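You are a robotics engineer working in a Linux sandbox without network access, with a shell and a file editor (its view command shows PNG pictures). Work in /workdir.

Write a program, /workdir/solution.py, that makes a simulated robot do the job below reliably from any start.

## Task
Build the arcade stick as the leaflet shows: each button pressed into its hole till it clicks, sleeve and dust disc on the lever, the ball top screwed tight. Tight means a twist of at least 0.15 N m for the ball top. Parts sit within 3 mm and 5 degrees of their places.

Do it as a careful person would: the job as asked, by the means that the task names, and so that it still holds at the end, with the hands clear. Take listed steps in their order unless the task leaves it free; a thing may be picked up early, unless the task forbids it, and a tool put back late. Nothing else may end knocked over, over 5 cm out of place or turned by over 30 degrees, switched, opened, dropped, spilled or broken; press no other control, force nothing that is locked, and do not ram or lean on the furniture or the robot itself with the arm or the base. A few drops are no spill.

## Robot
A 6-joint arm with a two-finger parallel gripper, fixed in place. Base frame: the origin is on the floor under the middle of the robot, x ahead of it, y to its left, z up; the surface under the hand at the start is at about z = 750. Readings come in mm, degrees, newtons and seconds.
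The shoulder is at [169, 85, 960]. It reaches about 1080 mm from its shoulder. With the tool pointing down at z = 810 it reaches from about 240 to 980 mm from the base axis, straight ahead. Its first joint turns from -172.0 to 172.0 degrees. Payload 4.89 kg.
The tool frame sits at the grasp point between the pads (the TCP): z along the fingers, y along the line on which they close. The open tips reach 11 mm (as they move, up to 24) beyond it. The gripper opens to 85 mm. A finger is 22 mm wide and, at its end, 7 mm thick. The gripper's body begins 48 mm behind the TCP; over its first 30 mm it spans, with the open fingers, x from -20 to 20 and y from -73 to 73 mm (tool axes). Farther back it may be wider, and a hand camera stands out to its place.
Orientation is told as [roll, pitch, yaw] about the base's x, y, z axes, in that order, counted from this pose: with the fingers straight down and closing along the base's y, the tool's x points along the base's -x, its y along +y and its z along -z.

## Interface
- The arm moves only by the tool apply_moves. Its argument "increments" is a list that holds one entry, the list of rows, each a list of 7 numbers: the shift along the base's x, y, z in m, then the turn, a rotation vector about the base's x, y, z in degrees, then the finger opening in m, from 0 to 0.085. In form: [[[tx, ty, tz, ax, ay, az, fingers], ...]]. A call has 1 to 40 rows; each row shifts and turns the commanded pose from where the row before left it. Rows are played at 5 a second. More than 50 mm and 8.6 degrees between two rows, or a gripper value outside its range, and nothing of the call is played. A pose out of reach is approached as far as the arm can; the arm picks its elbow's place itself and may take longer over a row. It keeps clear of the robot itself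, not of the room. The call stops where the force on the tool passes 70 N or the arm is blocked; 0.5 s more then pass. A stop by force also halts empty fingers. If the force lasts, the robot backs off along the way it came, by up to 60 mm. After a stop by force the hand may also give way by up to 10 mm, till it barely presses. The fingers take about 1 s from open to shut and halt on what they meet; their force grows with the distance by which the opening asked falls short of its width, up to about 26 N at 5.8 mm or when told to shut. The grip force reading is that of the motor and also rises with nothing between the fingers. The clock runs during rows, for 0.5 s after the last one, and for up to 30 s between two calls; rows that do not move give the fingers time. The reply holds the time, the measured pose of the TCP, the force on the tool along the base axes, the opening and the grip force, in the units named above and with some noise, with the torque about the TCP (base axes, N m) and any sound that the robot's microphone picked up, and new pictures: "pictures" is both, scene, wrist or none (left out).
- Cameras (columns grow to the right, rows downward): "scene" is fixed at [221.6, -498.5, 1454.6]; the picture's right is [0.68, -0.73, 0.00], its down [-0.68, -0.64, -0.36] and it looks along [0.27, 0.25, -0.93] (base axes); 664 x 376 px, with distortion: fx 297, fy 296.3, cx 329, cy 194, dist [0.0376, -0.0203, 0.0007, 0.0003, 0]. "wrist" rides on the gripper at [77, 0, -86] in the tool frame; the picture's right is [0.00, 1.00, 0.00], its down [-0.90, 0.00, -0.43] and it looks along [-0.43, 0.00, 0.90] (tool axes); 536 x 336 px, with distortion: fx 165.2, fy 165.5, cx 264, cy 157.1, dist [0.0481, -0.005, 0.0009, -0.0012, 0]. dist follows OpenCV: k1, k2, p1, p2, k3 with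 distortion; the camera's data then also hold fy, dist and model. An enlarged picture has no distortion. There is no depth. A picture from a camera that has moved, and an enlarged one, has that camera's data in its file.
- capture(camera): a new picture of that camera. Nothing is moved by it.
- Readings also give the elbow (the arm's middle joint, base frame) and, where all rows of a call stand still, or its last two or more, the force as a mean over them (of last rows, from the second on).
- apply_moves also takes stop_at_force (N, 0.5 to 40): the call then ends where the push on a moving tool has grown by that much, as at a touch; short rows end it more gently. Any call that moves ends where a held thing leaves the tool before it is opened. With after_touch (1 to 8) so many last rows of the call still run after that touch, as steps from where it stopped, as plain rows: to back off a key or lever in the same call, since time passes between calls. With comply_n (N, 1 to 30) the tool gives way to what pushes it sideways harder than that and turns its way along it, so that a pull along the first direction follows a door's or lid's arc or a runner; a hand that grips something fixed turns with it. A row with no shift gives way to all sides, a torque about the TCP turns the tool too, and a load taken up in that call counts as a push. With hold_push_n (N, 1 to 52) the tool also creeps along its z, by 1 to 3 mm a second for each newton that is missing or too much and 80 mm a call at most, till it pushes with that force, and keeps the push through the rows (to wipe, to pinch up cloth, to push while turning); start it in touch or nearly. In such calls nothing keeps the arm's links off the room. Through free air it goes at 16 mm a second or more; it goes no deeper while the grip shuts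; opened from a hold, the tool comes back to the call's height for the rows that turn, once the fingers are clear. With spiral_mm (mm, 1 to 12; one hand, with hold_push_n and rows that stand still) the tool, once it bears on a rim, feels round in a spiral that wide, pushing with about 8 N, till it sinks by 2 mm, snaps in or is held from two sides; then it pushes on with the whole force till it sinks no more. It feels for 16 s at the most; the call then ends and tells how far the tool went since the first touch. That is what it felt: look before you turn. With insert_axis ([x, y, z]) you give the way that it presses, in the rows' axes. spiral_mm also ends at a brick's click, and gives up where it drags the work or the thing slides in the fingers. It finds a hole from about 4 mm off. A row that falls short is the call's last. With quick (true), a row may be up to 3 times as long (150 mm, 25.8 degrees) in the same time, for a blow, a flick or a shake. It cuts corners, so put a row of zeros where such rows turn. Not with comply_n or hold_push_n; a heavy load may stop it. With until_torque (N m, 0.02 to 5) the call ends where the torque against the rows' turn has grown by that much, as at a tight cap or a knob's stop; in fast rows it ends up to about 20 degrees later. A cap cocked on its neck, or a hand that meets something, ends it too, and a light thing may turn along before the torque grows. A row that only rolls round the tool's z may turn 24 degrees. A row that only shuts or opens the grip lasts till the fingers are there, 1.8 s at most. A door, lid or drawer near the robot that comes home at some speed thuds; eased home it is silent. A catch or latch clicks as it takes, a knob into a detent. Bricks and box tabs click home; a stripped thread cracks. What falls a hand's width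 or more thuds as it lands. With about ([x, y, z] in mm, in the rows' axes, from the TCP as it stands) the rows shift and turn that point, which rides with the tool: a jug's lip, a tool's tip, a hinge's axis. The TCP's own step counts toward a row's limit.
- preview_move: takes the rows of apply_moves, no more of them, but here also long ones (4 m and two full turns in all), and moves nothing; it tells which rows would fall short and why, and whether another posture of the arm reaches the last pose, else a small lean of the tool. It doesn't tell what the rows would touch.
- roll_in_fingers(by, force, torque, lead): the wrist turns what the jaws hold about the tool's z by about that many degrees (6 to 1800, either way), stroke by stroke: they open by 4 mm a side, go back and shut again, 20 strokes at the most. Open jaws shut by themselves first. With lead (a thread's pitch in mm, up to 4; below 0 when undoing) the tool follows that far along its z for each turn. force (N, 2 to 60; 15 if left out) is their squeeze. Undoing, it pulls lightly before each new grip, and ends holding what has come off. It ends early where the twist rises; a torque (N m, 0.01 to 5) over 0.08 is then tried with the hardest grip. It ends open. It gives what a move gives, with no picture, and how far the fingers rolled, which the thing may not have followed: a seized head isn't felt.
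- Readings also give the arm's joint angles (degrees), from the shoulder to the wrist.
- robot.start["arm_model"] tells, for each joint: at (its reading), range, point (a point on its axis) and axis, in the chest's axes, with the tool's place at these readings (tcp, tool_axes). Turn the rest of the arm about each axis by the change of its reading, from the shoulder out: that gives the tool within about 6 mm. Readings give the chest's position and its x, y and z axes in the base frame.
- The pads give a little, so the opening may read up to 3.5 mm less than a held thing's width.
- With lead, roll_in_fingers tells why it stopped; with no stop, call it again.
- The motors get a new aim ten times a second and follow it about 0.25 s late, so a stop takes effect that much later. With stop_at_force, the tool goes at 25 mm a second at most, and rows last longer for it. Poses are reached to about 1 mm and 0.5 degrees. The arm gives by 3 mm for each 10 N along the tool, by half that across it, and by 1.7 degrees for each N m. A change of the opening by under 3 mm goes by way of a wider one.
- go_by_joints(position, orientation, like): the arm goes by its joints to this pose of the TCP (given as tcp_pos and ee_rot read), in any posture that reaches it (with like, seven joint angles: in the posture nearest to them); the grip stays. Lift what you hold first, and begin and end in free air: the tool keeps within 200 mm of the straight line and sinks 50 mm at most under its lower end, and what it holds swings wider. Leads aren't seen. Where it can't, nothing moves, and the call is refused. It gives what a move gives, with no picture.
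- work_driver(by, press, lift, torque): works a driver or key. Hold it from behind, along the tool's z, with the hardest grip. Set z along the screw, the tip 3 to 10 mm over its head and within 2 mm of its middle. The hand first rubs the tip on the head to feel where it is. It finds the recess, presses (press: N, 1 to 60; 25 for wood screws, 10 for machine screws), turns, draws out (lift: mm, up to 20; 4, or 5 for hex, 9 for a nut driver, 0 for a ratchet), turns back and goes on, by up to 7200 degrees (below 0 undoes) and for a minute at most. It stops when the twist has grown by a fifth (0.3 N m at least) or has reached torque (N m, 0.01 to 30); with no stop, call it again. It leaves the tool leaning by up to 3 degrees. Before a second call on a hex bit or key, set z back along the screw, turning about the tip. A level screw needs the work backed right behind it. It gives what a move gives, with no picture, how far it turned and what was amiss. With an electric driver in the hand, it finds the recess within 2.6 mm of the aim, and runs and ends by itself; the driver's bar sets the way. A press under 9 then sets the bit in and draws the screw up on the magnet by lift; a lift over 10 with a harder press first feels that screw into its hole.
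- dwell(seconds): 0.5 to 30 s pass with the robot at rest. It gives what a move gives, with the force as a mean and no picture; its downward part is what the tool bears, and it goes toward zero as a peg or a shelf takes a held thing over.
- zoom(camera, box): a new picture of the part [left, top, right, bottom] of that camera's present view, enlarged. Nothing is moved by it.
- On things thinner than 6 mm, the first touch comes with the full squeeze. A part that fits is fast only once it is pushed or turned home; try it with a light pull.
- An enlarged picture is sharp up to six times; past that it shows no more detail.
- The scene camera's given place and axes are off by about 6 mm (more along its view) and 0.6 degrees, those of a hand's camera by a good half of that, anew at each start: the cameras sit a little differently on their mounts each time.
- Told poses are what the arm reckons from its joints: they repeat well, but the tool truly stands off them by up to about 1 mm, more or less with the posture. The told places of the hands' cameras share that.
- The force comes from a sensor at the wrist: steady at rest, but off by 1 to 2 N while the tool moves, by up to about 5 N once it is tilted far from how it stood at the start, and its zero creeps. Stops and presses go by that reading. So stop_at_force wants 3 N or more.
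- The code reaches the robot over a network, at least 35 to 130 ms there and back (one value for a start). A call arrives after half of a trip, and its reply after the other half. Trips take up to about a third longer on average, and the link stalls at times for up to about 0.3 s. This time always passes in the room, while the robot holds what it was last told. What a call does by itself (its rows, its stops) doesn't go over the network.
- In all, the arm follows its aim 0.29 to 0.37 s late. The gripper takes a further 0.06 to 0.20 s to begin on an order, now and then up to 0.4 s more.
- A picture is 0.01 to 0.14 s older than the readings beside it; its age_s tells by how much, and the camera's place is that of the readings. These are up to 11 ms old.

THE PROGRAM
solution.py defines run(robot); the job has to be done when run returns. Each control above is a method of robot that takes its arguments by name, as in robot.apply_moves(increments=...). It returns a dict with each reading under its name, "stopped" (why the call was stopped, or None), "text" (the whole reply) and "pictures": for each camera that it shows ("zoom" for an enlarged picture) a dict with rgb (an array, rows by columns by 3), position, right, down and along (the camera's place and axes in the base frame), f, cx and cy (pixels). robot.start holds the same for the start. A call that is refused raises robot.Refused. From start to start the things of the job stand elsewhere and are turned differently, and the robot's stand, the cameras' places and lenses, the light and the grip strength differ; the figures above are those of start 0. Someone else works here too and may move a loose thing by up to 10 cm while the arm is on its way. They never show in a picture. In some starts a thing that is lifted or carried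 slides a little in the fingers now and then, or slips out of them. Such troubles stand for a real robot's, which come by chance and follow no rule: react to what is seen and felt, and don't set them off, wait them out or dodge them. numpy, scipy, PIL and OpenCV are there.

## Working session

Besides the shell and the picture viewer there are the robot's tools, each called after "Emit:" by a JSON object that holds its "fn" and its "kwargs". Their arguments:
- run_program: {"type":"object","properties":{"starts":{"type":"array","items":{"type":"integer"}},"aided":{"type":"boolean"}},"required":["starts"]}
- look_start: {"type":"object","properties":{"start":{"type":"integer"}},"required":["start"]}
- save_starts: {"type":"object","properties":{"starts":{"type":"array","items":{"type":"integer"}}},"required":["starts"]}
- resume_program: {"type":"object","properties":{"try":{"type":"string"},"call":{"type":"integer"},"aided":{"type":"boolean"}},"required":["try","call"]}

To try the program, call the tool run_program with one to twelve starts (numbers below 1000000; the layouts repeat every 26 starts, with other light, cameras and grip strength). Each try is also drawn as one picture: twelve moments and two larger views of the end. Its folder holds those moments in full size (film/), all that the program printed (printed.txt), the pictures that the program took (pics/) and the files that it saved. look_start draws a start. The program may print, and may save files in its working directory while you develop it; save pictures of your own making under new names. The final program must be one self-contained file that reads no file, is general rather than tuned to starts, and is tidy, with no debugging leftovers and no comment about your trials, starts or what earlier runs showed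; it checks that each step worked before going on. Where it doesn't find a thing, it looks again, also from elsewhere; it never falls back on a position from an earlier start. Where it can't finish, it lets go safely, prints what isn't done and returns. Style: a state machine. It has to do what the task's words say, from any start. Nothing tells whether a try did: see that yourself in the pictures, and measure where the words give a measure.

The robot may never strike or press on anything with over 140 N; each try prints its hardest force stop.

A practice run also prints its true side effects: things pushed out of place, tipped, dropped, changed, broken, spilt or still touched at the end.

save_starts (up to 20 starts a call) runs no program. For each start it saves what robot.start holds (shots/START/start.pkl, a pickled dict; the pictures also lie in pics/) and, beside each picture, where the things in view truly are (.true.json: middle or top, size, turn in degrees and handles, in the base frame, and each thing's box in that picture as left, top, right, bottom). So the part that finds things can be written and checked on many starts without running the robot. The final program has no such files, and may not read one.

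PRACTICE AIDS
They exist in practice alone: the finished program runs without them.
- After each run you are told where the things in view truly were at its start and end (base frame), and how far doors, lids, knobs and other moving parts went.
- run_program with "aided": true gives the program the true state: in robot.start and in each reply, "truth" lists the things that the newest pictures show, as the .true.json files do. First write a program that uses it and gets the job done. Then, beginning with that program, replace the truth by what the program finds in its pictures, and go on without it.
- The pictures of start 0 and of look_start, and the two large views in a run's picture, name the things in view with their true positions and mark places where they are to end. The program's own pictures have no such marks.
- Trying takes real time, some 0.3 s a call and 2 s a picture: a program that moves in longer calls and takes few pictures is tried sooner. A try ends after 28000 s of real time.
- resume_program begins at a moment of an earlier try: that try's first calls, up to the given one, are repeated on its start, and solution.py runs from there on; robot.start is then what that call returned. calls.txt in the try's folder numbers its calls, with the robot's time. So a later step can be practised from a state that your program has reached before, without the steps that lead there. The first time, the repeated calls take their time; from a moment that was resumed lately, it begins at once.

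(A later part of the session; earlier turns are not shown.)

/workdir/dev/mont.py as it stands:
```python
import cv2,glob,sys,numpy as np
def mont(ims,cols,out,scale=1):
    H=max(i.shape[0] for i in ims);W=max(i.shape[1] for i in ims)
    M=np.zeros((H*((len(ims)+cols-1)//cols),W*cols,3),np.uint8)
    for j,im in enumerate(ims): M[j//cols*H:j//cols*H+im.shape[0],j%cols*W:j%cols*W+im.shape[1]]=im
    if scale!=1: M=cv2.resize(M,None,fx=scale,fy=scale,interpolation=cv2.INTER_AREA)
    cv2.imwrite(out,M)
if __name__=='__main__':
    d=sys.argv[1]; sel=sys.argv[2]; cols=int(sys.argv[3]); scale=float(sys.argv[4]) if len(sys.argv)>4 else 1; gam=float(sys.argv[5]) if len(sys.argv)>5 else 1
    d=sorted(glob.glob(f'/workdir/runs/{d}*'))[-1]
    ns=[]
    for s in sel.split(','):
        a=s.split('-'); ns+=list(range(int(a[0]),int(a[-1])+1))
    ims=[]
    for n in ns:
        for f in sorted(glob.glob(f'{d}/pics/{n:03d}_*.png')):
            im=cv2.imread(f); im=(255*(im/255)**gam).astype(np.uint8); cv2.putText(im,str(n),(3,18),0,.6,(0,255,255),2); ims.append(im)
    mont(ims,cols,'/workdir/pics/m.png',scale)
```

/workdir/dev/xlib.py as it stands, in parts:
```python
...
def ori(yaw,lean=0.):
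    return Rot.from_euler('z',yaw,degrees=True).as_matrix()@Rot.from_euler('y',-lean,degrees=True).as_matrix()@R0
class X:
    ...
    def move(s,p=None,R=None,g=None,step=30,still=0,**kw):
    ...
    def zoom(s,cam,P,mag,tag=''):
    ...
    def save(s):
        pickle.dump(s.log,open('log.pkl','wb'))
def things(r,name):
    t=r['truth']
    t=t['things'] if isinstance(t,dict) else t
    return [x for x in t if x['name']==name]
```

View /workdir/pics/m.png

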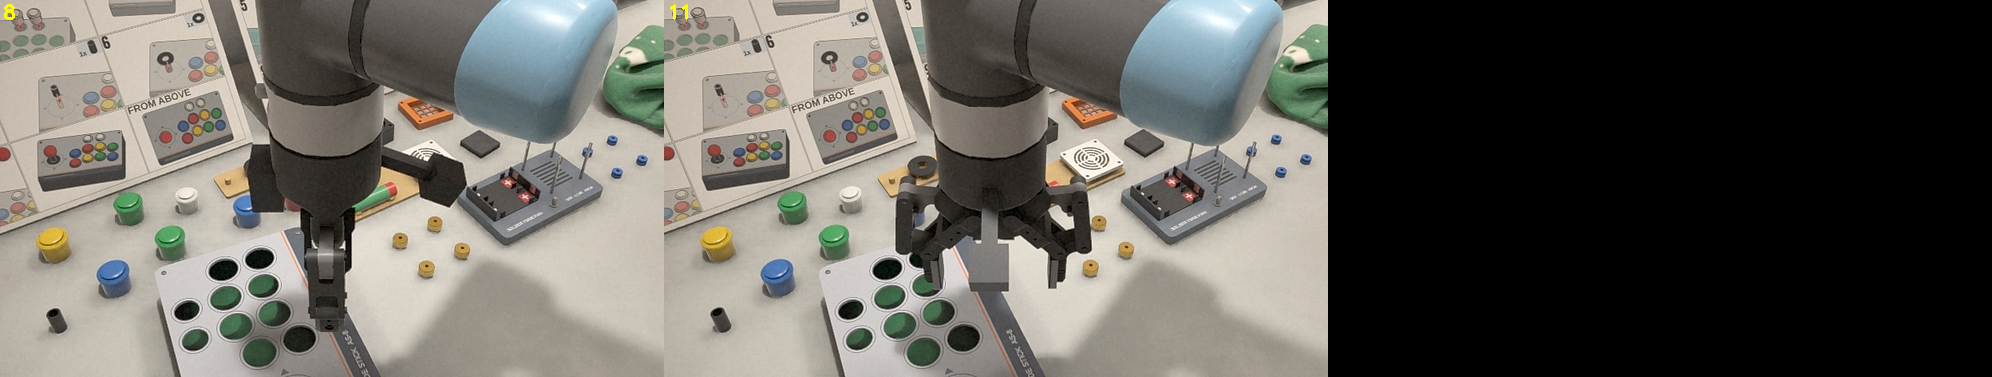

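```bash
cd /workdir && python3 dev/mont.py 005 13-33 3 1 0.8
```

```text
(no output)
```

View /workdir/pics/m.png

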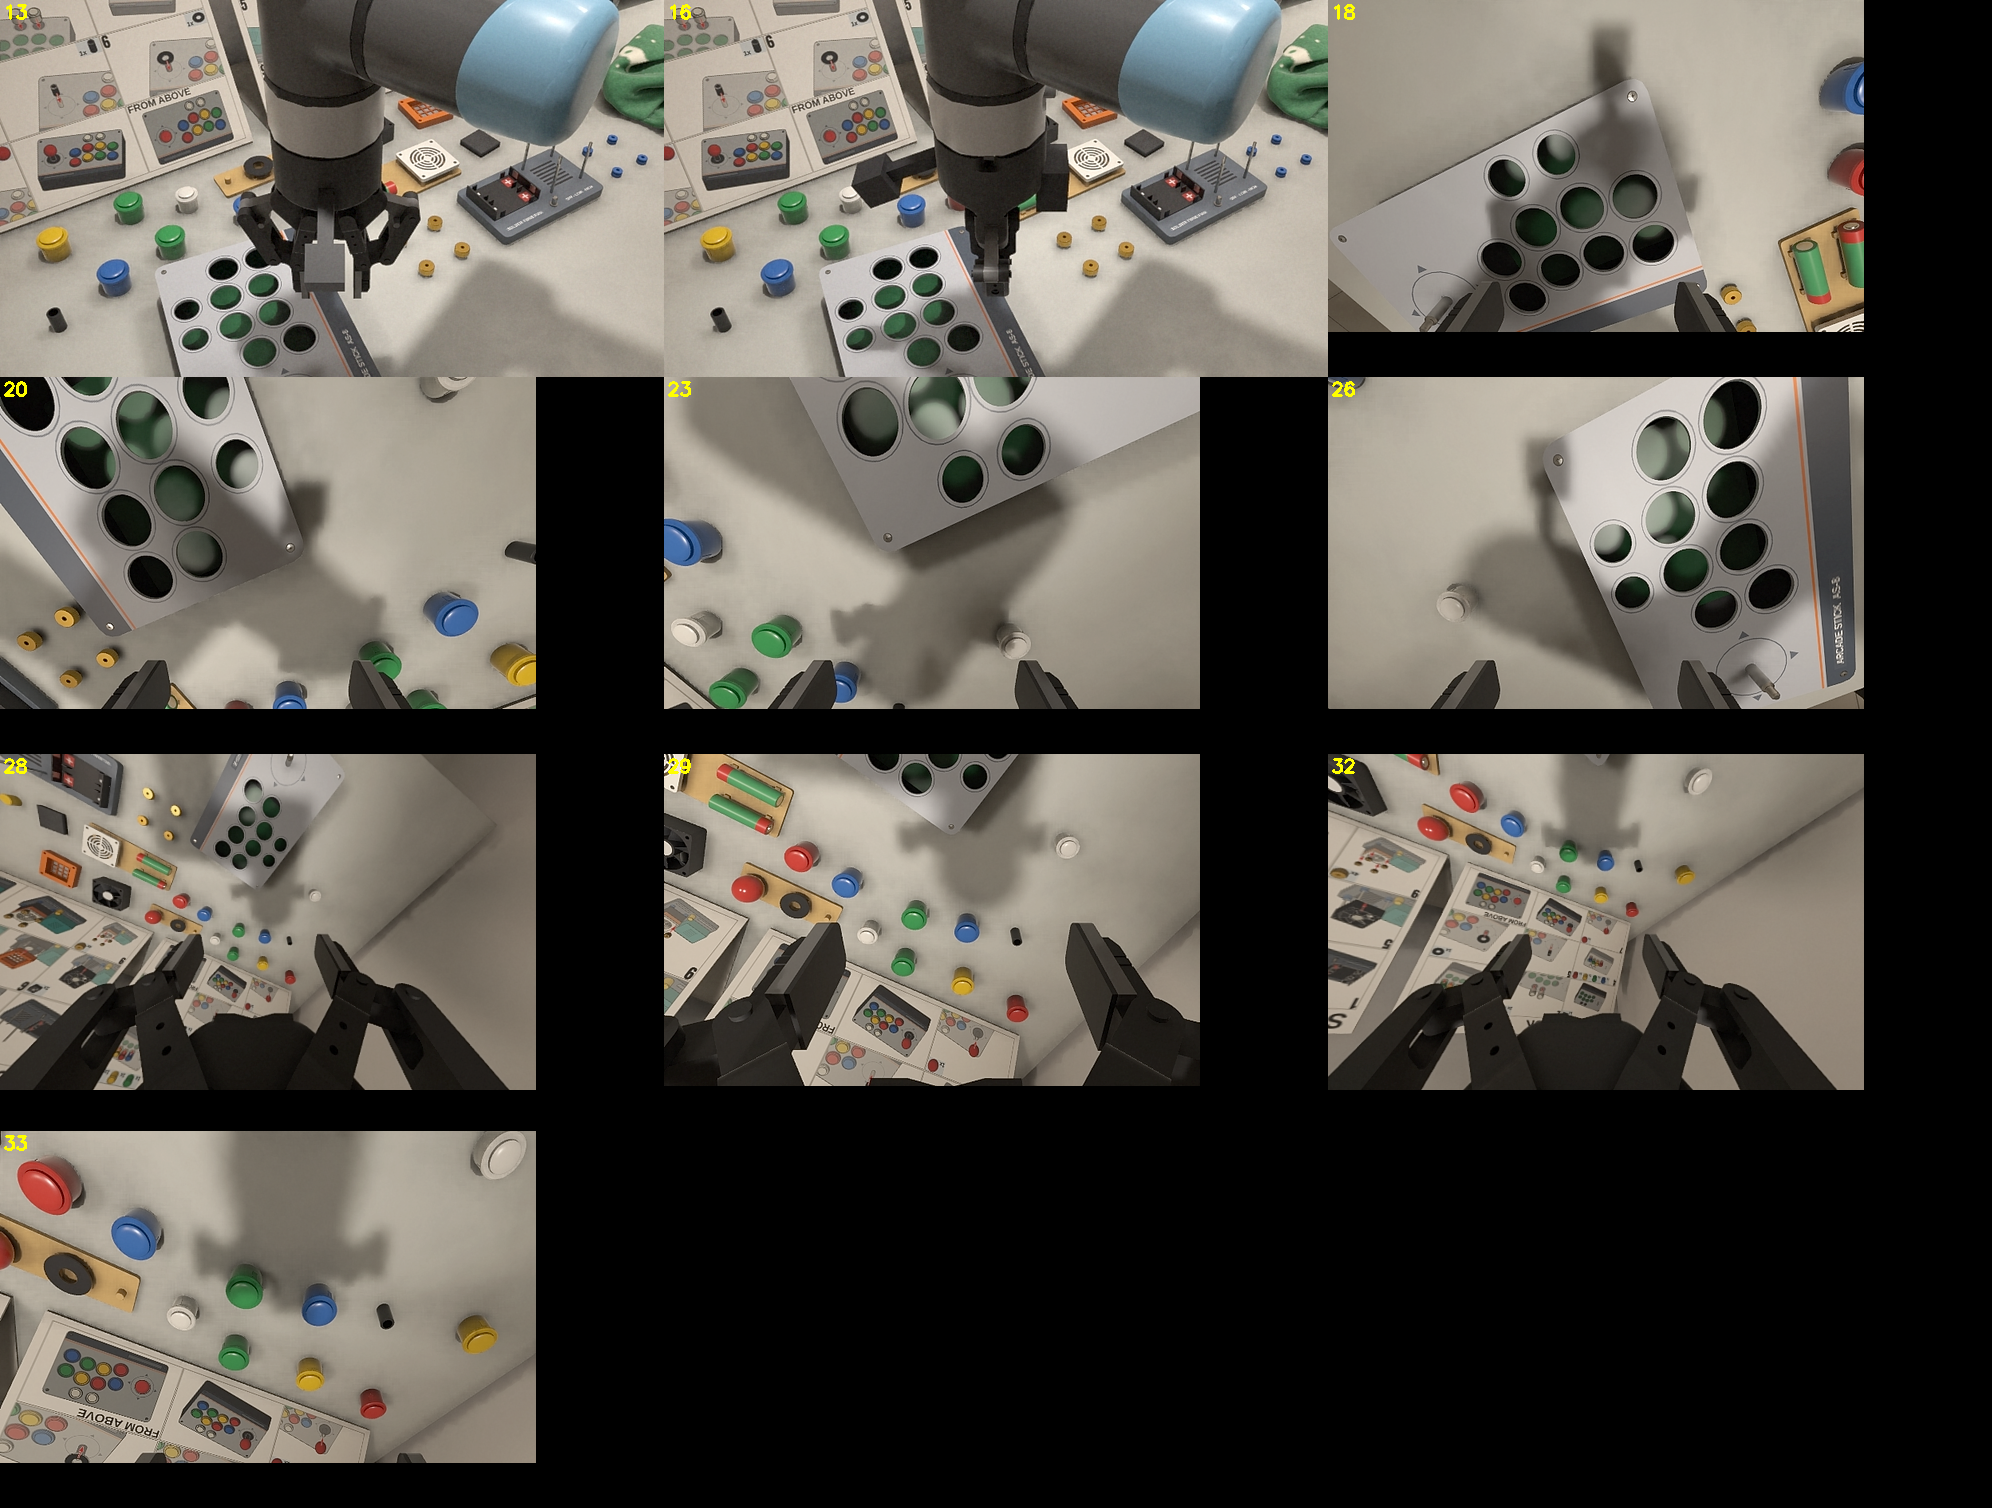

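```bash
cd /workdir && cat > dev/vis0.py <<'EOF'
import numpy as np, cv2, pickle
from scipy.spatial.transform import Rotation as Rot
from scipy.optimize import least_squares
class V:
    def __init__(s,pic,cal=None):
        s.rgb=pic['rgb']; s.f=pic['f']; s.fy=pic.get('fy',pic['f']); s.c=np.array([pic['cx'],pic['cy']]); s.k=np.array(pic.get('dist',np.zeros(5)))
        s.C0=np.array(pic['position'],float); M=np.array([pic['right'],pic['down'],pic['along']],float)
        u,_,vt=np.linalg.svd(M); s.M0=u@vt
        s.setcal(np.zeros(6) if cal is None else cal)
        s.gray=cv2.cvtColor(s.rgb,cv2.COLOR_RGB2GRAY).astype(np.float32)
    def setcal(s,c):
        s.C=s.C0+s.M0.T@c[:3]; s.M=Rot.from_rotvec(c[3:6],degrees=True).as_matrix()@s.M0
    def proj(s,P):
        v=(np.asarray(P,float)-s.C)@s.M.T
        x=v[...,0]/v[...,2]; y=v[...,1]/v[...,2]; r2=x*x+y*y; k=s.k
        q=1+k[0]*r2+k[1]*r2*r2
        return np.stack([s.f*(x*q+2*k[2]*x*y+k[3]*(r2+2*x*x))+s.c[0],s.fy*(y*q+k[2]*(r2+2*y*y)+2*k[3]*x*y)+s.c[1]],-1)
    def ray(s,uv):
        uv=np.asarray(uv,float); K=np.array([[s.f,0,s.c[0]],[0,s.fy,s.c[1]],[0,0,1]])
        n=cv2.undistortPoints(uv.reshape(-1,1,2),K,s.k).reshape(uv.shape)
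        return np.concatenate([n,np.ones(uv.shape[:-1]+(1,))],-1)@s.M
    def plane(s,uv,z):
        d=s.ray(uv); return s.C+d*((z-s.C[2])/d[...,2:])
    def ortho(s,c,yaw,z,w,h,res):
        a=np.radians(yaw); u,v=np.meshgrid(np.arange(-w/2,w/2,res),np.arange(h/2,-h/2,-res))
        P=np.stack([c[0]+u*np.cos(a)-v*np.sin(a),c[1]+u*np.sin(a)+v*np.cos(a),np.full(u.shape,z)],-1)
        uv=s.proj(P).astype(np.float32)
        return cv2.remap(s.rgb,uv[...,0],uv[...,1],cv2.INTER_LINEAR)
def samp(img,uv):
    uv=uv.astype(np.float32); return cv2.remap(img,uv[...,0],uv[...,1],cv2.INTER_LINEAR,borderMode=cv2.BORDER_REPLICATE)
EOF
cat > /tmp/a.py <<'EOF'
import sys; sys.path.insert(0,'/workdir/dev')
from vis0 import *; from mont import mont
L=pickle.load(open('/workdir/runs/005_start4/log.pkl','rb'))
ims=[]
for l in L:
    if l['tag']=='case':
        v=V(l['pic']); ims.append(v.ortho([495,323],-7-90+90,795,300,220,0.4)[...,::-1])
mont(ims,2,'/workdir/pics/m.png')
EOF
python3 /tmp/a.py
```

```text
(no output)
```

View /workdir/pics/m.png

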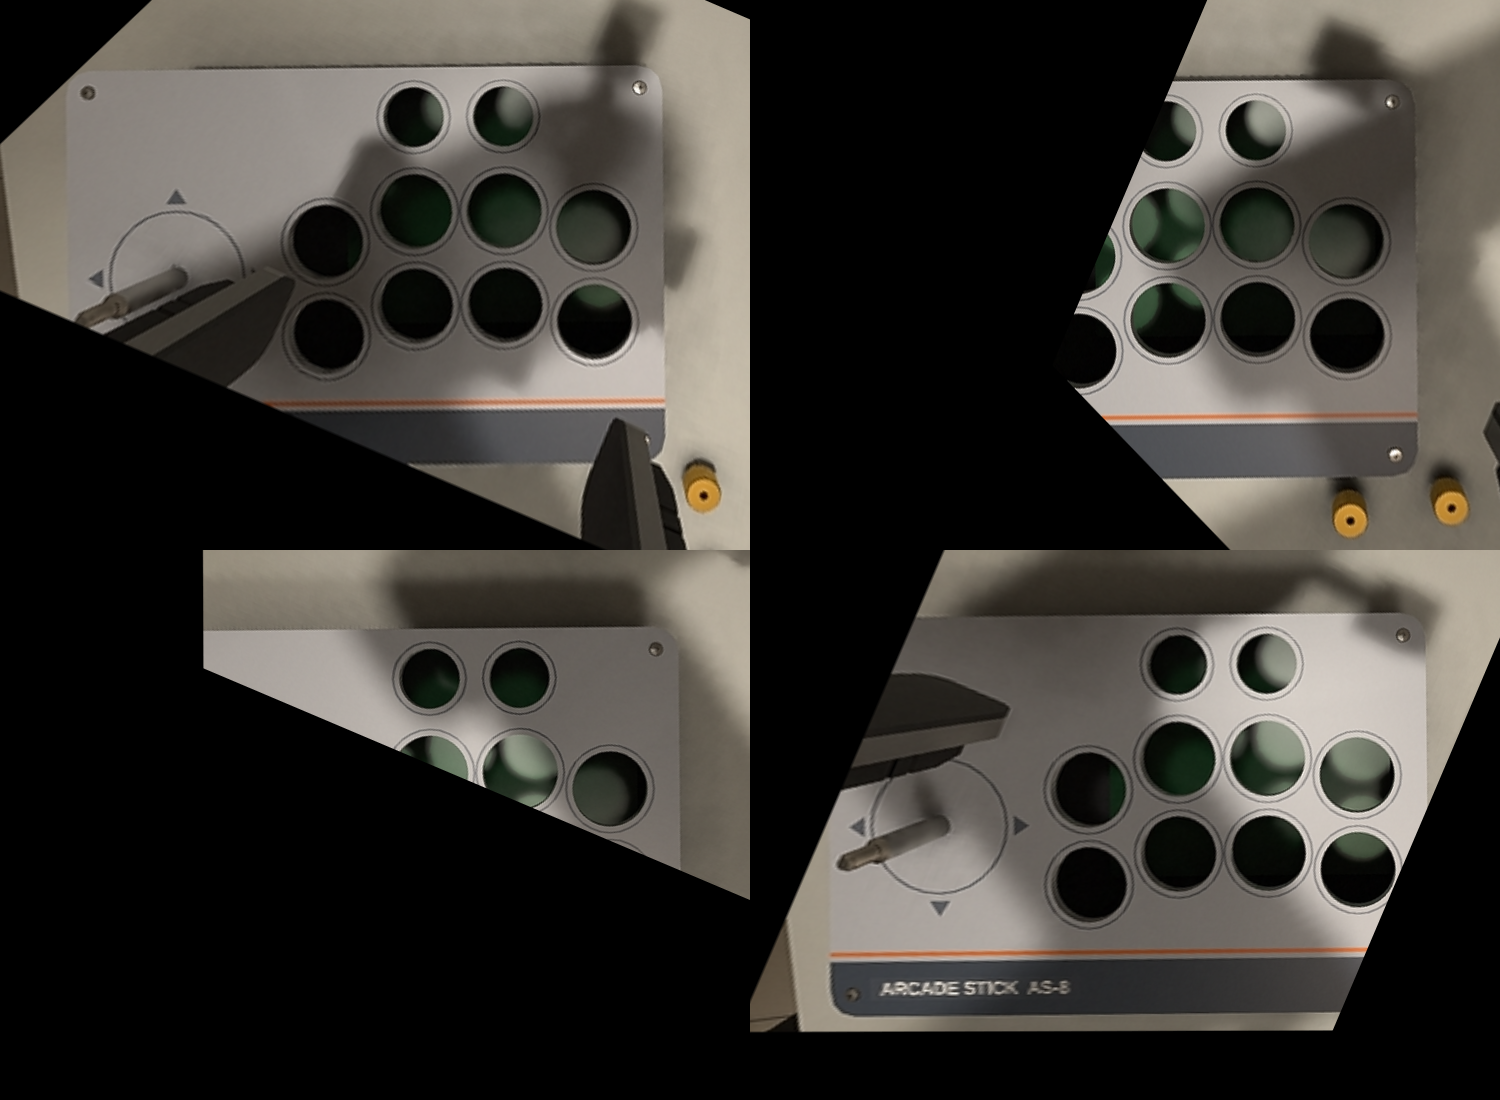

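```bash
cd /workdir && cat > /tmp/a.py <<'EOF'
import sys; sys.path.insert(0,'/workdir/dev')
from vis0 import *; from mont import mont
from scipy.ndimage import gaussian_filter1d
L=pickle.load(open('/workdir/runs/005_start4/log.pkl','rb'))
vs=[V(l['pic']) for l in L if l['tag']=='case']
H0=np.array([[20,60,14.5],[56,60,14.5],[-16,10,17.5],[20,22,17.5],[56,22,17.5],[92,15,17.5],[-16,-28,17.5],[20,-16,17.5],[56,-16,17.5],[92,-23,17.5],[-76,-4,27]],float)
th=np.linspace(0,2*np.pi,48,endpoint=False); N2=np.stack([np.cos(th),np.sin(th)],-1)
def model(pose,H):
    a=np.radians(pose[2]);R=np.array([[np.cos(a),-np.sin(a)],[np.sin(a),np.cos(a)]])
    p=(H[:,None,:2]+H[:,None,2:]*N2).reshape(-1,2)@R.T+pose[:2]
    n=np.tile(N2,(len(H),1))@R.T
    return np.c_[p,np.full(len(p),pose[3])],np.c_[n,np.zeros(len(p))]
def meas(v,P,N,reach):
    t=np.arange(-reach-1.5,reach+1.5,.1)
    uv=v.proj(P[:,None]+t[None,:,None]*N[:,None])
    g=np.log(samp(v.gray,uv)+8)
    g=gaussian_filter1d(g,2,axis=1)
    r=np.minimum(np.roll(g,8,1),np.roll(g,-8,1))-g
    r2=gaussian_filter1d(g,3,axis=1,order=2)
    r[:,:15]=-9;r[:,-15:]=-9
    r2=np.where(r>0.03,r2,-9)
    i=r2.argmax(1); k=np.arange(len(P))
    ok=(r[k,i]>0.06)&(uv[k,i]>3).all(1)&(uv[k,i]<np.array(v.gray.shape[::-1])-4).all(1)
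    u=uv[k,i]; tg=v.proj(P+np.cross(N,[0,0,1.])*.1)-v.proj(P); n=np.c_[tg[:,1],-tg[:,0]]; n/=np.linalg.norm(n,axis=1)[:,None]
    return u,n,ok
offs=[(-3.8,3.8),(-3,-1.7),(2.5,-1),(1.2,4.5)]
Ms=[]
for v,o in zip(vs,offs):
    a=np.radians(-7);R=np.array([[np.cos(a),-np.sin(a)],[np.sin(a),np.cos(a)]])
    pose=np.r_[np.array([495,323])+R@o,-6.6,795]
    for it in range(4):
        P,N=model(pose,H0); u,n,ok=meas(v,P,N,1.3)
        f=lambda q:(((v.proj(model(q,H0)[0])-u)*n).sum(1))[ok]
        s=least_squares(f,pose,loss='soft_l1',f_scale=.3); pose=s.x
    print(pose.round(2),ok.sum(),np.median(abs(s.fun)))
    Ms.append((u,n,ok))
def res(q,free):
    H=H0.copy()
    if free: H=H0+q[10:].reshape(-1,3)
    P,N=model(q[:4],H); out=[]
    for v,(u,n,ok) in zip(vs,Ms):
        v.setcal(q[4:10]); out.append(((v.proj(P)-u)*n).sum(1)[ok])
    out.append(q[4:7]/3*.3); out.append(q[7:10]/.35*.3)
    if free: out.append(q[10:]*.3)
    return np.concatenate(out)
for free in(0,1):
    s=least_squares(res,np.r_[495,323,-7,795,np.zeros(6+33*free)],args=(free,),loss='soft_l1',f_scale=.3)
    print(s.x[:10].round(2),np.median(abs(s.fun)))
print((H0+s.x[10:].reshape(-1,3)).round(2))
for v in vs:
    v.setcal(s.x[4:10])
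ims=[v.ortho(s.x[:2],s.x[2],s.x[3],260,180,0.33)[...,::-1] for v in vs]
mont(ims,2,'/workdir/pics/m.png')
EOF
python3 /tmp/a.py
```

```text
[490.84 326.57  -6.45 793.84] 502 0.13315030889061508
[491.3  320.84  -6.43 794.14] 403 0.12961671958790152
[496.86 321.29  -6.4  794.46] 201 0.16966012062625743
[496.39 327.03  -6.48 794.37] 509 0.135238611175033
[ 4.9677e+02  3.1950e+02 -3.5100e+00  7.9805e+02  4.0700e+00  1.5400e+00
 -3.4300e+00  1.9000e-01 -1.1300e+00  2.7100e+00] 0.11871187057066704
[ 4.9599e+02  3.1993e+02 -3.9700e+00  7.9667e+02  4.1200e+00  1.2300e+00
 -3.0300e+00  2.2000e-01 -9.3000e-01  2.2900e+00] 0.11004128984956311
[[ 19.97  60.24  14.61]
 [ 56.19  60.24  14.6 ]
 [-16.25  10.02  17.63]
 [ 19.99  22.07  17.6 ]
 [ 56.17  22.05  17.59]
 [ 92.33  15.02  17.58]
 [-16.22 -28.15  17.61]
 [ 19.96 -16.14  17.6 ]
 [ 56.14 -16.12  17.6 ]
 [ 92.31 -23.11  17.58]
 [-76.69  -4.11  27.1 ]]
```

```bash
cd /workdir && cat >> dev/xlib.py <<'EOF'
HOLES=dict(w1=(20,60),w2=(56,60),b1=(-16,10),b2=(20,22),b3=(56,22),b4=(92,15),f1=(-16,-28),f2=(20,-16),f3=(56,-16),f4=(92,-23),lever=(-76,-4))
def sh(x,tag):
    r=x.last
    extra=[l for l in r['text'].split('\n') if not l.startswith(('time','tcp_pos','ee_rot','contact_f','wrist_t','grip','joint','elbow','chest','truth'))]
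    print(tag,r['time'],r['tcp_pos'],r['ee_rot'],'F',r['contact_force'],'T',r['wrist_torque'],'g',r['grip_width'],r['gripper_force'],r['stopped'],extra)
def truth(x,name):
    r=x.robot.capture(camera='scene')
    return things(r,name)
def hole(x,k):
    c=truth(x,'arcade stick case')[0]; a=np.radians(c['yaw']); u,v=HOLES[k]
    return np.array(c['centre'][:2])+[u*np.cos(a)-v*np.sin(a),u*np.sin(a)+v*np.cos(a)]
EOF
cat > dev/e2.py <<'EOF'
def run(robot):
    x=X(robot)
    R=ori(-45)
    x.move([420,-270,850],R)
    for g in(85,60,33,14,0):
        x.move([420,-270,781],R,g=g,still=4)
        x.move([420,-270,755],R,step=2,stop_at_force=4); sh(x,f'touch{g}')
        x.move(x.p+[0,0,5])
    x.move([420,-270,900],R)
    c=truth(x,'arcade stick case')[0]
    x.move([*c['centre'][:2],900],R)
    h=hole(x,'lever'); q=(h+hole(x,'w1'))/2
    x.move([*q,830],R); x.move([*q,800],R,step=2,stop_at_force=4); sh(x,'panel')
    x.move([*q,880],R)
    for name,k,off in(('red arcade button','b2',0),('small white button','w1',0)):
        b=truth(x,name)[0]; p=np.array(b['centre'][:2]); print(b)
        x.move([*p,880],R,g=48); b=truth(x,name)[0]; p=np.array(b['centre'][:2])
        x.move([*p,830],R,still=1); x.zoom('wrist',[*p,770],4,'pre')
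        x.move([*p,790],R,still=1); x.zoom('wrist',[*p,770],3,'at')
        x.move(g=0); sh(x,'grip'); x.zoom('wrist',[*p,770],3,'grip')
        x.move([*p,880],R,still=1); sh(x,'lift'); x.zoom('wrist',x.p+[0,0,-20],3,'held')
        h=hole(x,k)
        x.move([*h,880],R);h=hole(x,k); x.move([*h,842],R,still=1); x.zoom('wrist',x.p+[0,0,-30],3,'over'); print(truth(x,name)[0])
        x.move([*h,825],R,step=2,stop_at_force=5); sh(x,'down')
        if x.p[2]>830:
            x.move(still=4,hold_push_n=8,spiral_mm=3); sh(x,'spiral')
        x.zoom('wrist',x.p+[0,0,-30],3,'in')
        x.move(g=45); x.move(x.p+[0,0,35],still=1); x.zoom('wrist',[*h,800],3,'rel'); print(truth(x,name))
        x.move(g=0); x.move([*h,815],R,step=2,stop_at_force=5); sh(x,'touch')
        for i in range(8):
            x.move(x.p+[0,0,-3],step=1.5,stop_at_force=40); sh(x,'push')
            if x.last['contact_force'][2]>45: break
        x.move([*h,880],R); print(truth(x,name))
        x.zoom('wrist',[*h,800],3,'done')
    x.save()
EOF
cat dev/xlib.py dev/e2.py > solution.py
```

```text
(no output)
```

Emit:
{"fn": "run_program", "kwargs": {"starts": [0], "aided": true}}

```text
start 0: the program ran to its end; ended at 104 s after 94 calls; force stops 0; side effects: none; picture: runs/006_start0/film.png
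truly, at the start (base frame, mm): arcade stick case middle [525.0, -362.0, 792.0], turned -135.0 degrees; lever sleeve middle [635.0, -190.0, 762.0], turned -47.0 degrees; dust disc middle [585.0, -584.0, 764.0], turned -133.0 degrees; blue arcade button middle [578.0, -493.0, 766.0], turned -132.0 degrees; red arcade button middle [733.0, -212.0, 766.0], turned -69.0 degrees; yellow arcade button middle [820.0, -287.0, 766.0], turned 83.0 degrees; green arcade button middle [769.0, -384.0, 766.0], turned 109.0 degrees; red arcade button middle [532.0, -540.0, 766.0], turned 19.0 degrees; yellow arcade button middle [615.0, -458.0, 766.0], turned 50.0 degrees; green arcade button middle [729.0, -476.0, 766.0], turned -42.0 degrees; blue arcade button middle [714.0, -347.0, 766.0], turned 13.0 degrees; small white button middle [664.0, -393.0, 764.0], turned 78.0 degrees; small white button middle [669.0, -542.0, 764.0], turned -159.0 degrees; ball top middle [547.0, -626.0, 772.0], turned -133.0 degrees; thumb nut middle [356.0, -457.0, 756.0], turned -135.0 degrees; thumb nut middle [392.0, -492.0, 756.0], turned -135.0 degrees
truly, at the end (base frame, mm): arcade stick case middle [525.0, -362.0, 792.0], turned -135.0 degrees; lever sleeve middle [635.0, -190.0, 762.0], turned -47.0 degrees; dust disc middle [585.0, -584.0, 764.0], turned -133.0 degrees; blue arcade button middle [578.0, -493.0, 766.0], turned -132.0 degrees; red arcade button middle [526.0, -392.0, 792.0], turned -67.0 degrees; yellow arcade button middle [820.0, -287.0, 766.0], turned 83.0 degrees; green arcade button middle [769.0, -384.0, 766.0], turned 109.0 degrees; red arcade button middle [532.0, -540.0, 766.0], turned 19.0 degrees; yellow arcade button middle [615.0, -458.0, 766.0],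 turned 50.0 degrees; green arcade button middle [729.0, -476.0, 766.0], turned -42.0 degrees; blue arcade button middle [714.0, -347.0, 766.0], turned 13.0 degrees; small white button middle [553.0, -419.0, 793.0], turned 78.0 degrees; small white button middle [669.0, -542.0, 764.0], turned -159.0 degrees; ball top middle [547.0, -626.0, 772.0], turned -133.0 degrees; round cell middle [436.0, -548.0, 764.0], turned -135.0 degrees; round cell middle [463.0, -575.0, 764.0], turned 45.0 degrees
 0, 'foot_top_z': [750.0, 782.0]}]
{'name': 'small white button', 'centre': [664.0, -393.0, 764.0], 'size': [27.0, 27.0, 28.0], 'yaw': 78.0, 'tilt': 0, 'foot_top_z': [750.0, 778.0]}
grip 77.4 [664.4, -393.2, 790.6] [0.1, 0.1, -45.1] F [0.2, -0.2, 0.8] T [0.05, 0.04, 0.01] g 27.1 25.6 None ['mean force: [0.28, -0.28, 0.53]']
lift 79.1 [664.2, -393.2, 880.0] [0.1, 0.1, -45.1] F [0.4, 0.2, -0.7] T [0.0, 0.04, -0.02] g 27.1 25.9 None []
{'name': 'small white button', 'centre': [553.0, -418.0, 816.0], 'size': [27.0, 27.0, 28.0], 'yaw': 78.0, 'tilt': 0, 'foot_top_z': [801.0, 830.0]}
down 85.3 [553.1, -418.9, 825.0] [-0.3, 0.0, -45.0] F [1.0, -0.1, 0.1] T [-0.02, 0.14, 0.01] g 27.1 25.4 None []
[{'name': 'small white button', 'centre': [553.0, -419.0, 795.0], 'size': [27.0, 27.0, 28.0], 'yaw': 78.0, 'tilt': 0, 'foot_top_z': [780.0, 809.0]}, {'name': 'small white button', 'centre': [669.0, -542.0, 764.0], 'size': [27.0, 27.0, 28.0], 'yaw': -159.0, 'tilt': 0, 'foot_top_z': [750.0, 779.0]}]
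touch 94.2 [553.1, -418.7, 831.3] [0.2, 0.1, -45.0] F [0.4, 0.3, 1.4] T [-0.01, 0.04, 0.02] g 0.0 19.4 stopped in row 18: the force on the tool changed by as much as was asked; the commanded pose now lies on the row's line, as far along as the tool got ['heard: snap', "stopped in row 18: the force on the tool changed by as much as was asked; the commanded pose now lies on the row's line, as far along as the tool got"]
push 95.4 [553.1, -418.7, 831.2] [0.1, 0.0, -45.0] F [-0.6, 1.8, 8.0] T [0.07, 0.1, -0.01] g 0.0 15.9 None []
push 96.6 [553.3, -418.7, 831.2] [0.1, -0.1, -45.0] F [-1.4, 2.5, 13.2] T [0.05, 0.08, 0.01] g 0.0 16.3 None []
push 97.8 [553.3, -418.7, 831.1] [0.1, -0.1, -45.0] F [-2.0, 4.1, 19.0] T [-0.02, 0.16, 0.0] g 0.0 16.0 None []
push 98.9 [553.3, -418.7, 831.1] [0.1, -0.1, -45.0] F [-3.9, 5.8, 26.9] T [0.08, 0.2, 0.01] g 0.0 16.3 None []
push 100.1 [553.4, -418.7, 831.0] [0.1, -0.2, -45.0] F [-4.6, 7.4, 33.4] T [0.1, 0.19, 0.01] g 0.0 15.5 None []
push 101.3 [553.5, -418.7, 830.9] [0.1, -0.2, -45.0] F [-5.8, 8.6, 40.0] T [0.1, 0.24, 0.01] g 0.0 16.0 None []
push 102.5 [553.5, -418.6, 830.9] [0.1, -0.3, -45.0] F [-6.7, 10.1, 46.3] T [0.13, 0.28, 0.04] g 0.0 16.1 None []
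[{'name': 'small white button', 'centre': [553.0, -419.0, 793.0], 'size': [27.0, 27.0, 28.0], 'yaw': 78.0, 'tilt': 0, 'foot_top_z': [779.0, 808.0]}, {'name': 'small white button', 'centre': [669.0, -542.0, 764.0], 'size': [27.0, 27.0, 28.0], 'yaw': -159.0, 'tilt': 0, 'foot_top_z': [750.0, 779.0]}]
```

```bash
cd /workdir && head -32 runs/006_start0/printed.txt | cut -c1-230; python3 dev/mont.py 006 1-200 4 0.9 0.8
```

```text
touch85 7.7 [420.4, -269.8, 760.8] [-0.1, 0.0, -45.0] F [1.1, 0.0, 0.8] T [-0.01, 0.12, 0.01] g 85.2 0.4 stopped in row 14: the force on the tool changed by as much as was asked; the commanded pose now lies on the row's line, as f
touch60 12.7 [420.5, -269.7, 768.7] [-0.1, 0.0, -45.0] F [0.1, 0.0, 0.1] T [0.03, 0.01, 0.0] g 60.4 0.0 stopped in row 8: the force on the tool changed by as much as was asked; the commanded pose now lies on the row's line, as far
touch33 17.5 [420.4, -269.8, 773.0] [-0.1, 0.0, -45.0] F [0.4, -0.1, 0.5] T [0.02, 0.06, 0.0] g 33.1 0.1 stopped in row 7: the force on the tool changed by as much as was asked; the commanded pose now lies on the row's line, as fa
touch14 22.1 [419.6, -270.7, 774.2] [0.3, 0.4, -45.0] F [0.9, 0.2, 0.2] T [0.02, 0.12, 0.0] g 14.4 0.1 stopped in row 6: the force on the tool changed by as much as was asked; the commanded pose now lies on the row's line, as far 
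touch0 26.6 [420.4, -269.8, 773.8] [-0.2, -0.2, -45.0] F [0.3, 0.0, 1.1] T [0.02, 0.04, 0.0] g 0.0 19.2 stopped in row 6: the force on the tool changed by as much as was asked; the commanded pose now lies on the row's line, as far
panel 34.6 [564.5, -362.2, 823.7] [0.2, -0.3, -45.0] F [0.6, 0.4, 0.2] T [-0.08, 0.06, 0.0] g 0.0 19.5 stopped in row 6: the force on the tool changed by as much as was asked; the commanded pose now lies on the row's line, as far 
{'name': 'red arcade button', 'centre': [733.0, -212.0, 766.0], 'size': [33.0, 33.0, 31.0], 'yaw': -69.0, 'tilt': 0, 'foot_top_z': [750.0, 781.0]}
grip 42.8 [733.0, -211.5, 790.6] [0.0, -0.2, -45.0] F [0.6, 0.3, 0.6] T [-0.01, 0.11, 0.0] g 32.4 25.5 None ['mean force: [0.69, 0.41, 0.47]']
lift 44.6 [732.8, -212.2, 879.7] [0.1, 0.0, -45.0] F [0.1, 0.1, -0.4] T [0.0, 0.01, -0.03] g 32.4 26.0 None []
{'name': 'red arcade button', 'centre': [527.0, -391.0, 817.0], 'size': [33.0, 33.0, 31.0], 'yaw': -69.0, 'tilt': 0, 'foot_top_z': [801.0, 833.0]}
down 52.0 [526.2, -391.6, 825.0] [0.1, 0.1, -45.0] F [0.5, -0.1, -0.4] T [0.02, 0.06, 0.01] g 32.4 25.8 None []
[{'name': 'red arcade button', 'centre': [526.0, -392.0, 793.0], 'size': [33.0, 33.0, 31.0], 'yaw': -67.0, 'tilt': 0, 'foot_top_z': [777.0, 809.0]}, {'name': 'red arcade button', 'centre': [532.0, -540.0, 766.0], 'size': [33.0, 33
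touch 61.0 [526.2, -391.4, 831.3] [-0.4, 0.1, -45.0] F [0.2, -0.3, 0.3] T [0.02, 0.0, 0.0] g 0.0 20.1 stopped in row 18: the force on the tool changed by as much as was asked; the commanded pose now lies on the row's line, as far 
push 62.2 [526.1, -391.4, 831.2] [-0.4, 0.1, -45.0] F [-1.0, 0.8, 6.7] T [0.1, 0.04, 0.02] g 0.0 16.2 None []
push 63.4 [526.1, -391.5, 831.2] [-0.4, 0.0, -45.0] F [-2.3, 2.0, 14.0] T [0.16, 0.02, 0.01] g 0.0 15.6 None []
push 64.6 [526.1, -391.6, 831.1] [-0.4, 0.0, -45.0] F [-2.9, 3.6, 20.8] T [0.18, 0.11, 0.01] g 0.0 15.7 None []
push 65.8 [526.1, -391.7, 831.1] [-0.4, -0.1, -45.0] F [-3.7, 4.6, 27.6] T [0.25, 0.2, 0.01] g 0.0 15.8 None []
push 67.0 [526.2, -391.8, 831.0] [-0.4, -0.1, -45.0] F [-5.0, 6.6, 34.0] T [0.24, 0.21, -0.02] g 0.0 16.1 None []
push 68.2 [526.3, -391.9, 831.0] [-0.6, -0.1, -45.1] F [-7.7, 6.7, 41.3] T [0.21, 0.27, -0.02] g 0.0 16.4 None []
push 69.3 [526.5, -391.9, 831.0] [-0.4, -0.3, -45.1] F [-4.8, 7.8, 47.8] T [0.24, 0.29, -0.01] g 0.0 16.5 None []
[{'name': 'red arcade button', 'centre': [526.0, -392.0, 792.0], 'size': [33.0, 33.0, 31.0], 'yaw': -67.0, 'tilt': 0, 'foot_top_z': [776.0, 808.0]}, {'name': 'red arcade button', 'centre': [532.0, -540.0, 766.0], 'size': [33.0, 33
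{'name': 'small white button', 'centre': [664.0, -393.0, 764.0], 'size': [27.0, 27.0, 28.0], 'yaw': 78.0, 'tilt': 0, 'foot_top_z': [750.0, 778.0]}
grip 77.4 [664.4, -393.2, 790.6] [0.1, 0.1, -45.1] F [0.2, -0.2, 0.8] T [0.05, 0.04, 0.01] g 27.1 25.6 None ['mean force: [0.28, -0.28, 0.53]']
lift 79.1 [664.2, -393.2, 880.0] [0.1, 0.1, -45.1] F [0.4, 0.2, -0.7] T [0.0, 0.04, -0.02] g 27.1 25.9 None []
{'name': 'small white button', 'centre': [553.0, -418.0, 816.0], 'size': [27.0, 27.0, 28.0], 'yaw': 78.0, 'tilt': 0, 'foot_top_z': [801.0, 830.0]}
down 85.3 [553.1, -418.9, 825.0] [-0.3, 0.0, -45.0] F [1.0, -0.1, 0.1] T [-0.02, 0.14, 0.01] g 27.1 25.4 None []
[{'name': 'small white button', 'centre': [553.0, -419.0, 795.0], 'size': [27.0, 27.0, 28.0], 'yaw': 78.0, 'tilt': 0, 'foot_top_z': [780.0, 809.0]}, {'name': 'small white button', 'centre': [669.0, -542.0, 764.0], 'size': [27.0, 2
touch 94.2 [553.1, -418.7, 831.3] [0.2, 0.1, -45.0] F [0.4, 0.3, 1.4] T [-0.01, 0.04, 0.02] g 0.0 19.4 stopped in row 18: the force on the tool changed by as much as was asked; the commanded pose now lies on the row's line, as far
push 95.4 [553.1, -418.7, 831.2] [0.1, 0.0, -45.0] F [-0.6, 1.8, 8.0] T [0.07, 0.1, -0.01] g 0.0 15.9 None []
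push 96.6 [553.3, -418.7, 831.2] [0.1, -0.1, -45.0] F [-1.4, 2.5, 13.2] T [0.05, 0.08, 0.01] g 0.0 16.3 None []
push 97.8 [553.3, -418.7, 831.1] [0.1, -0.1, -45.0] F [-2.0, 4.1, 19.0] T [-0.02, 0.16, 0.0] g 0.0 16.0 None []
push 98.9 [553.3, -418.7, 831.1] [0.1, -0.1, -45.0] F [-3.9, 5.8, 26.9] T [0.08, 0.2, 0.01] g 0.0 16.3 None []
```

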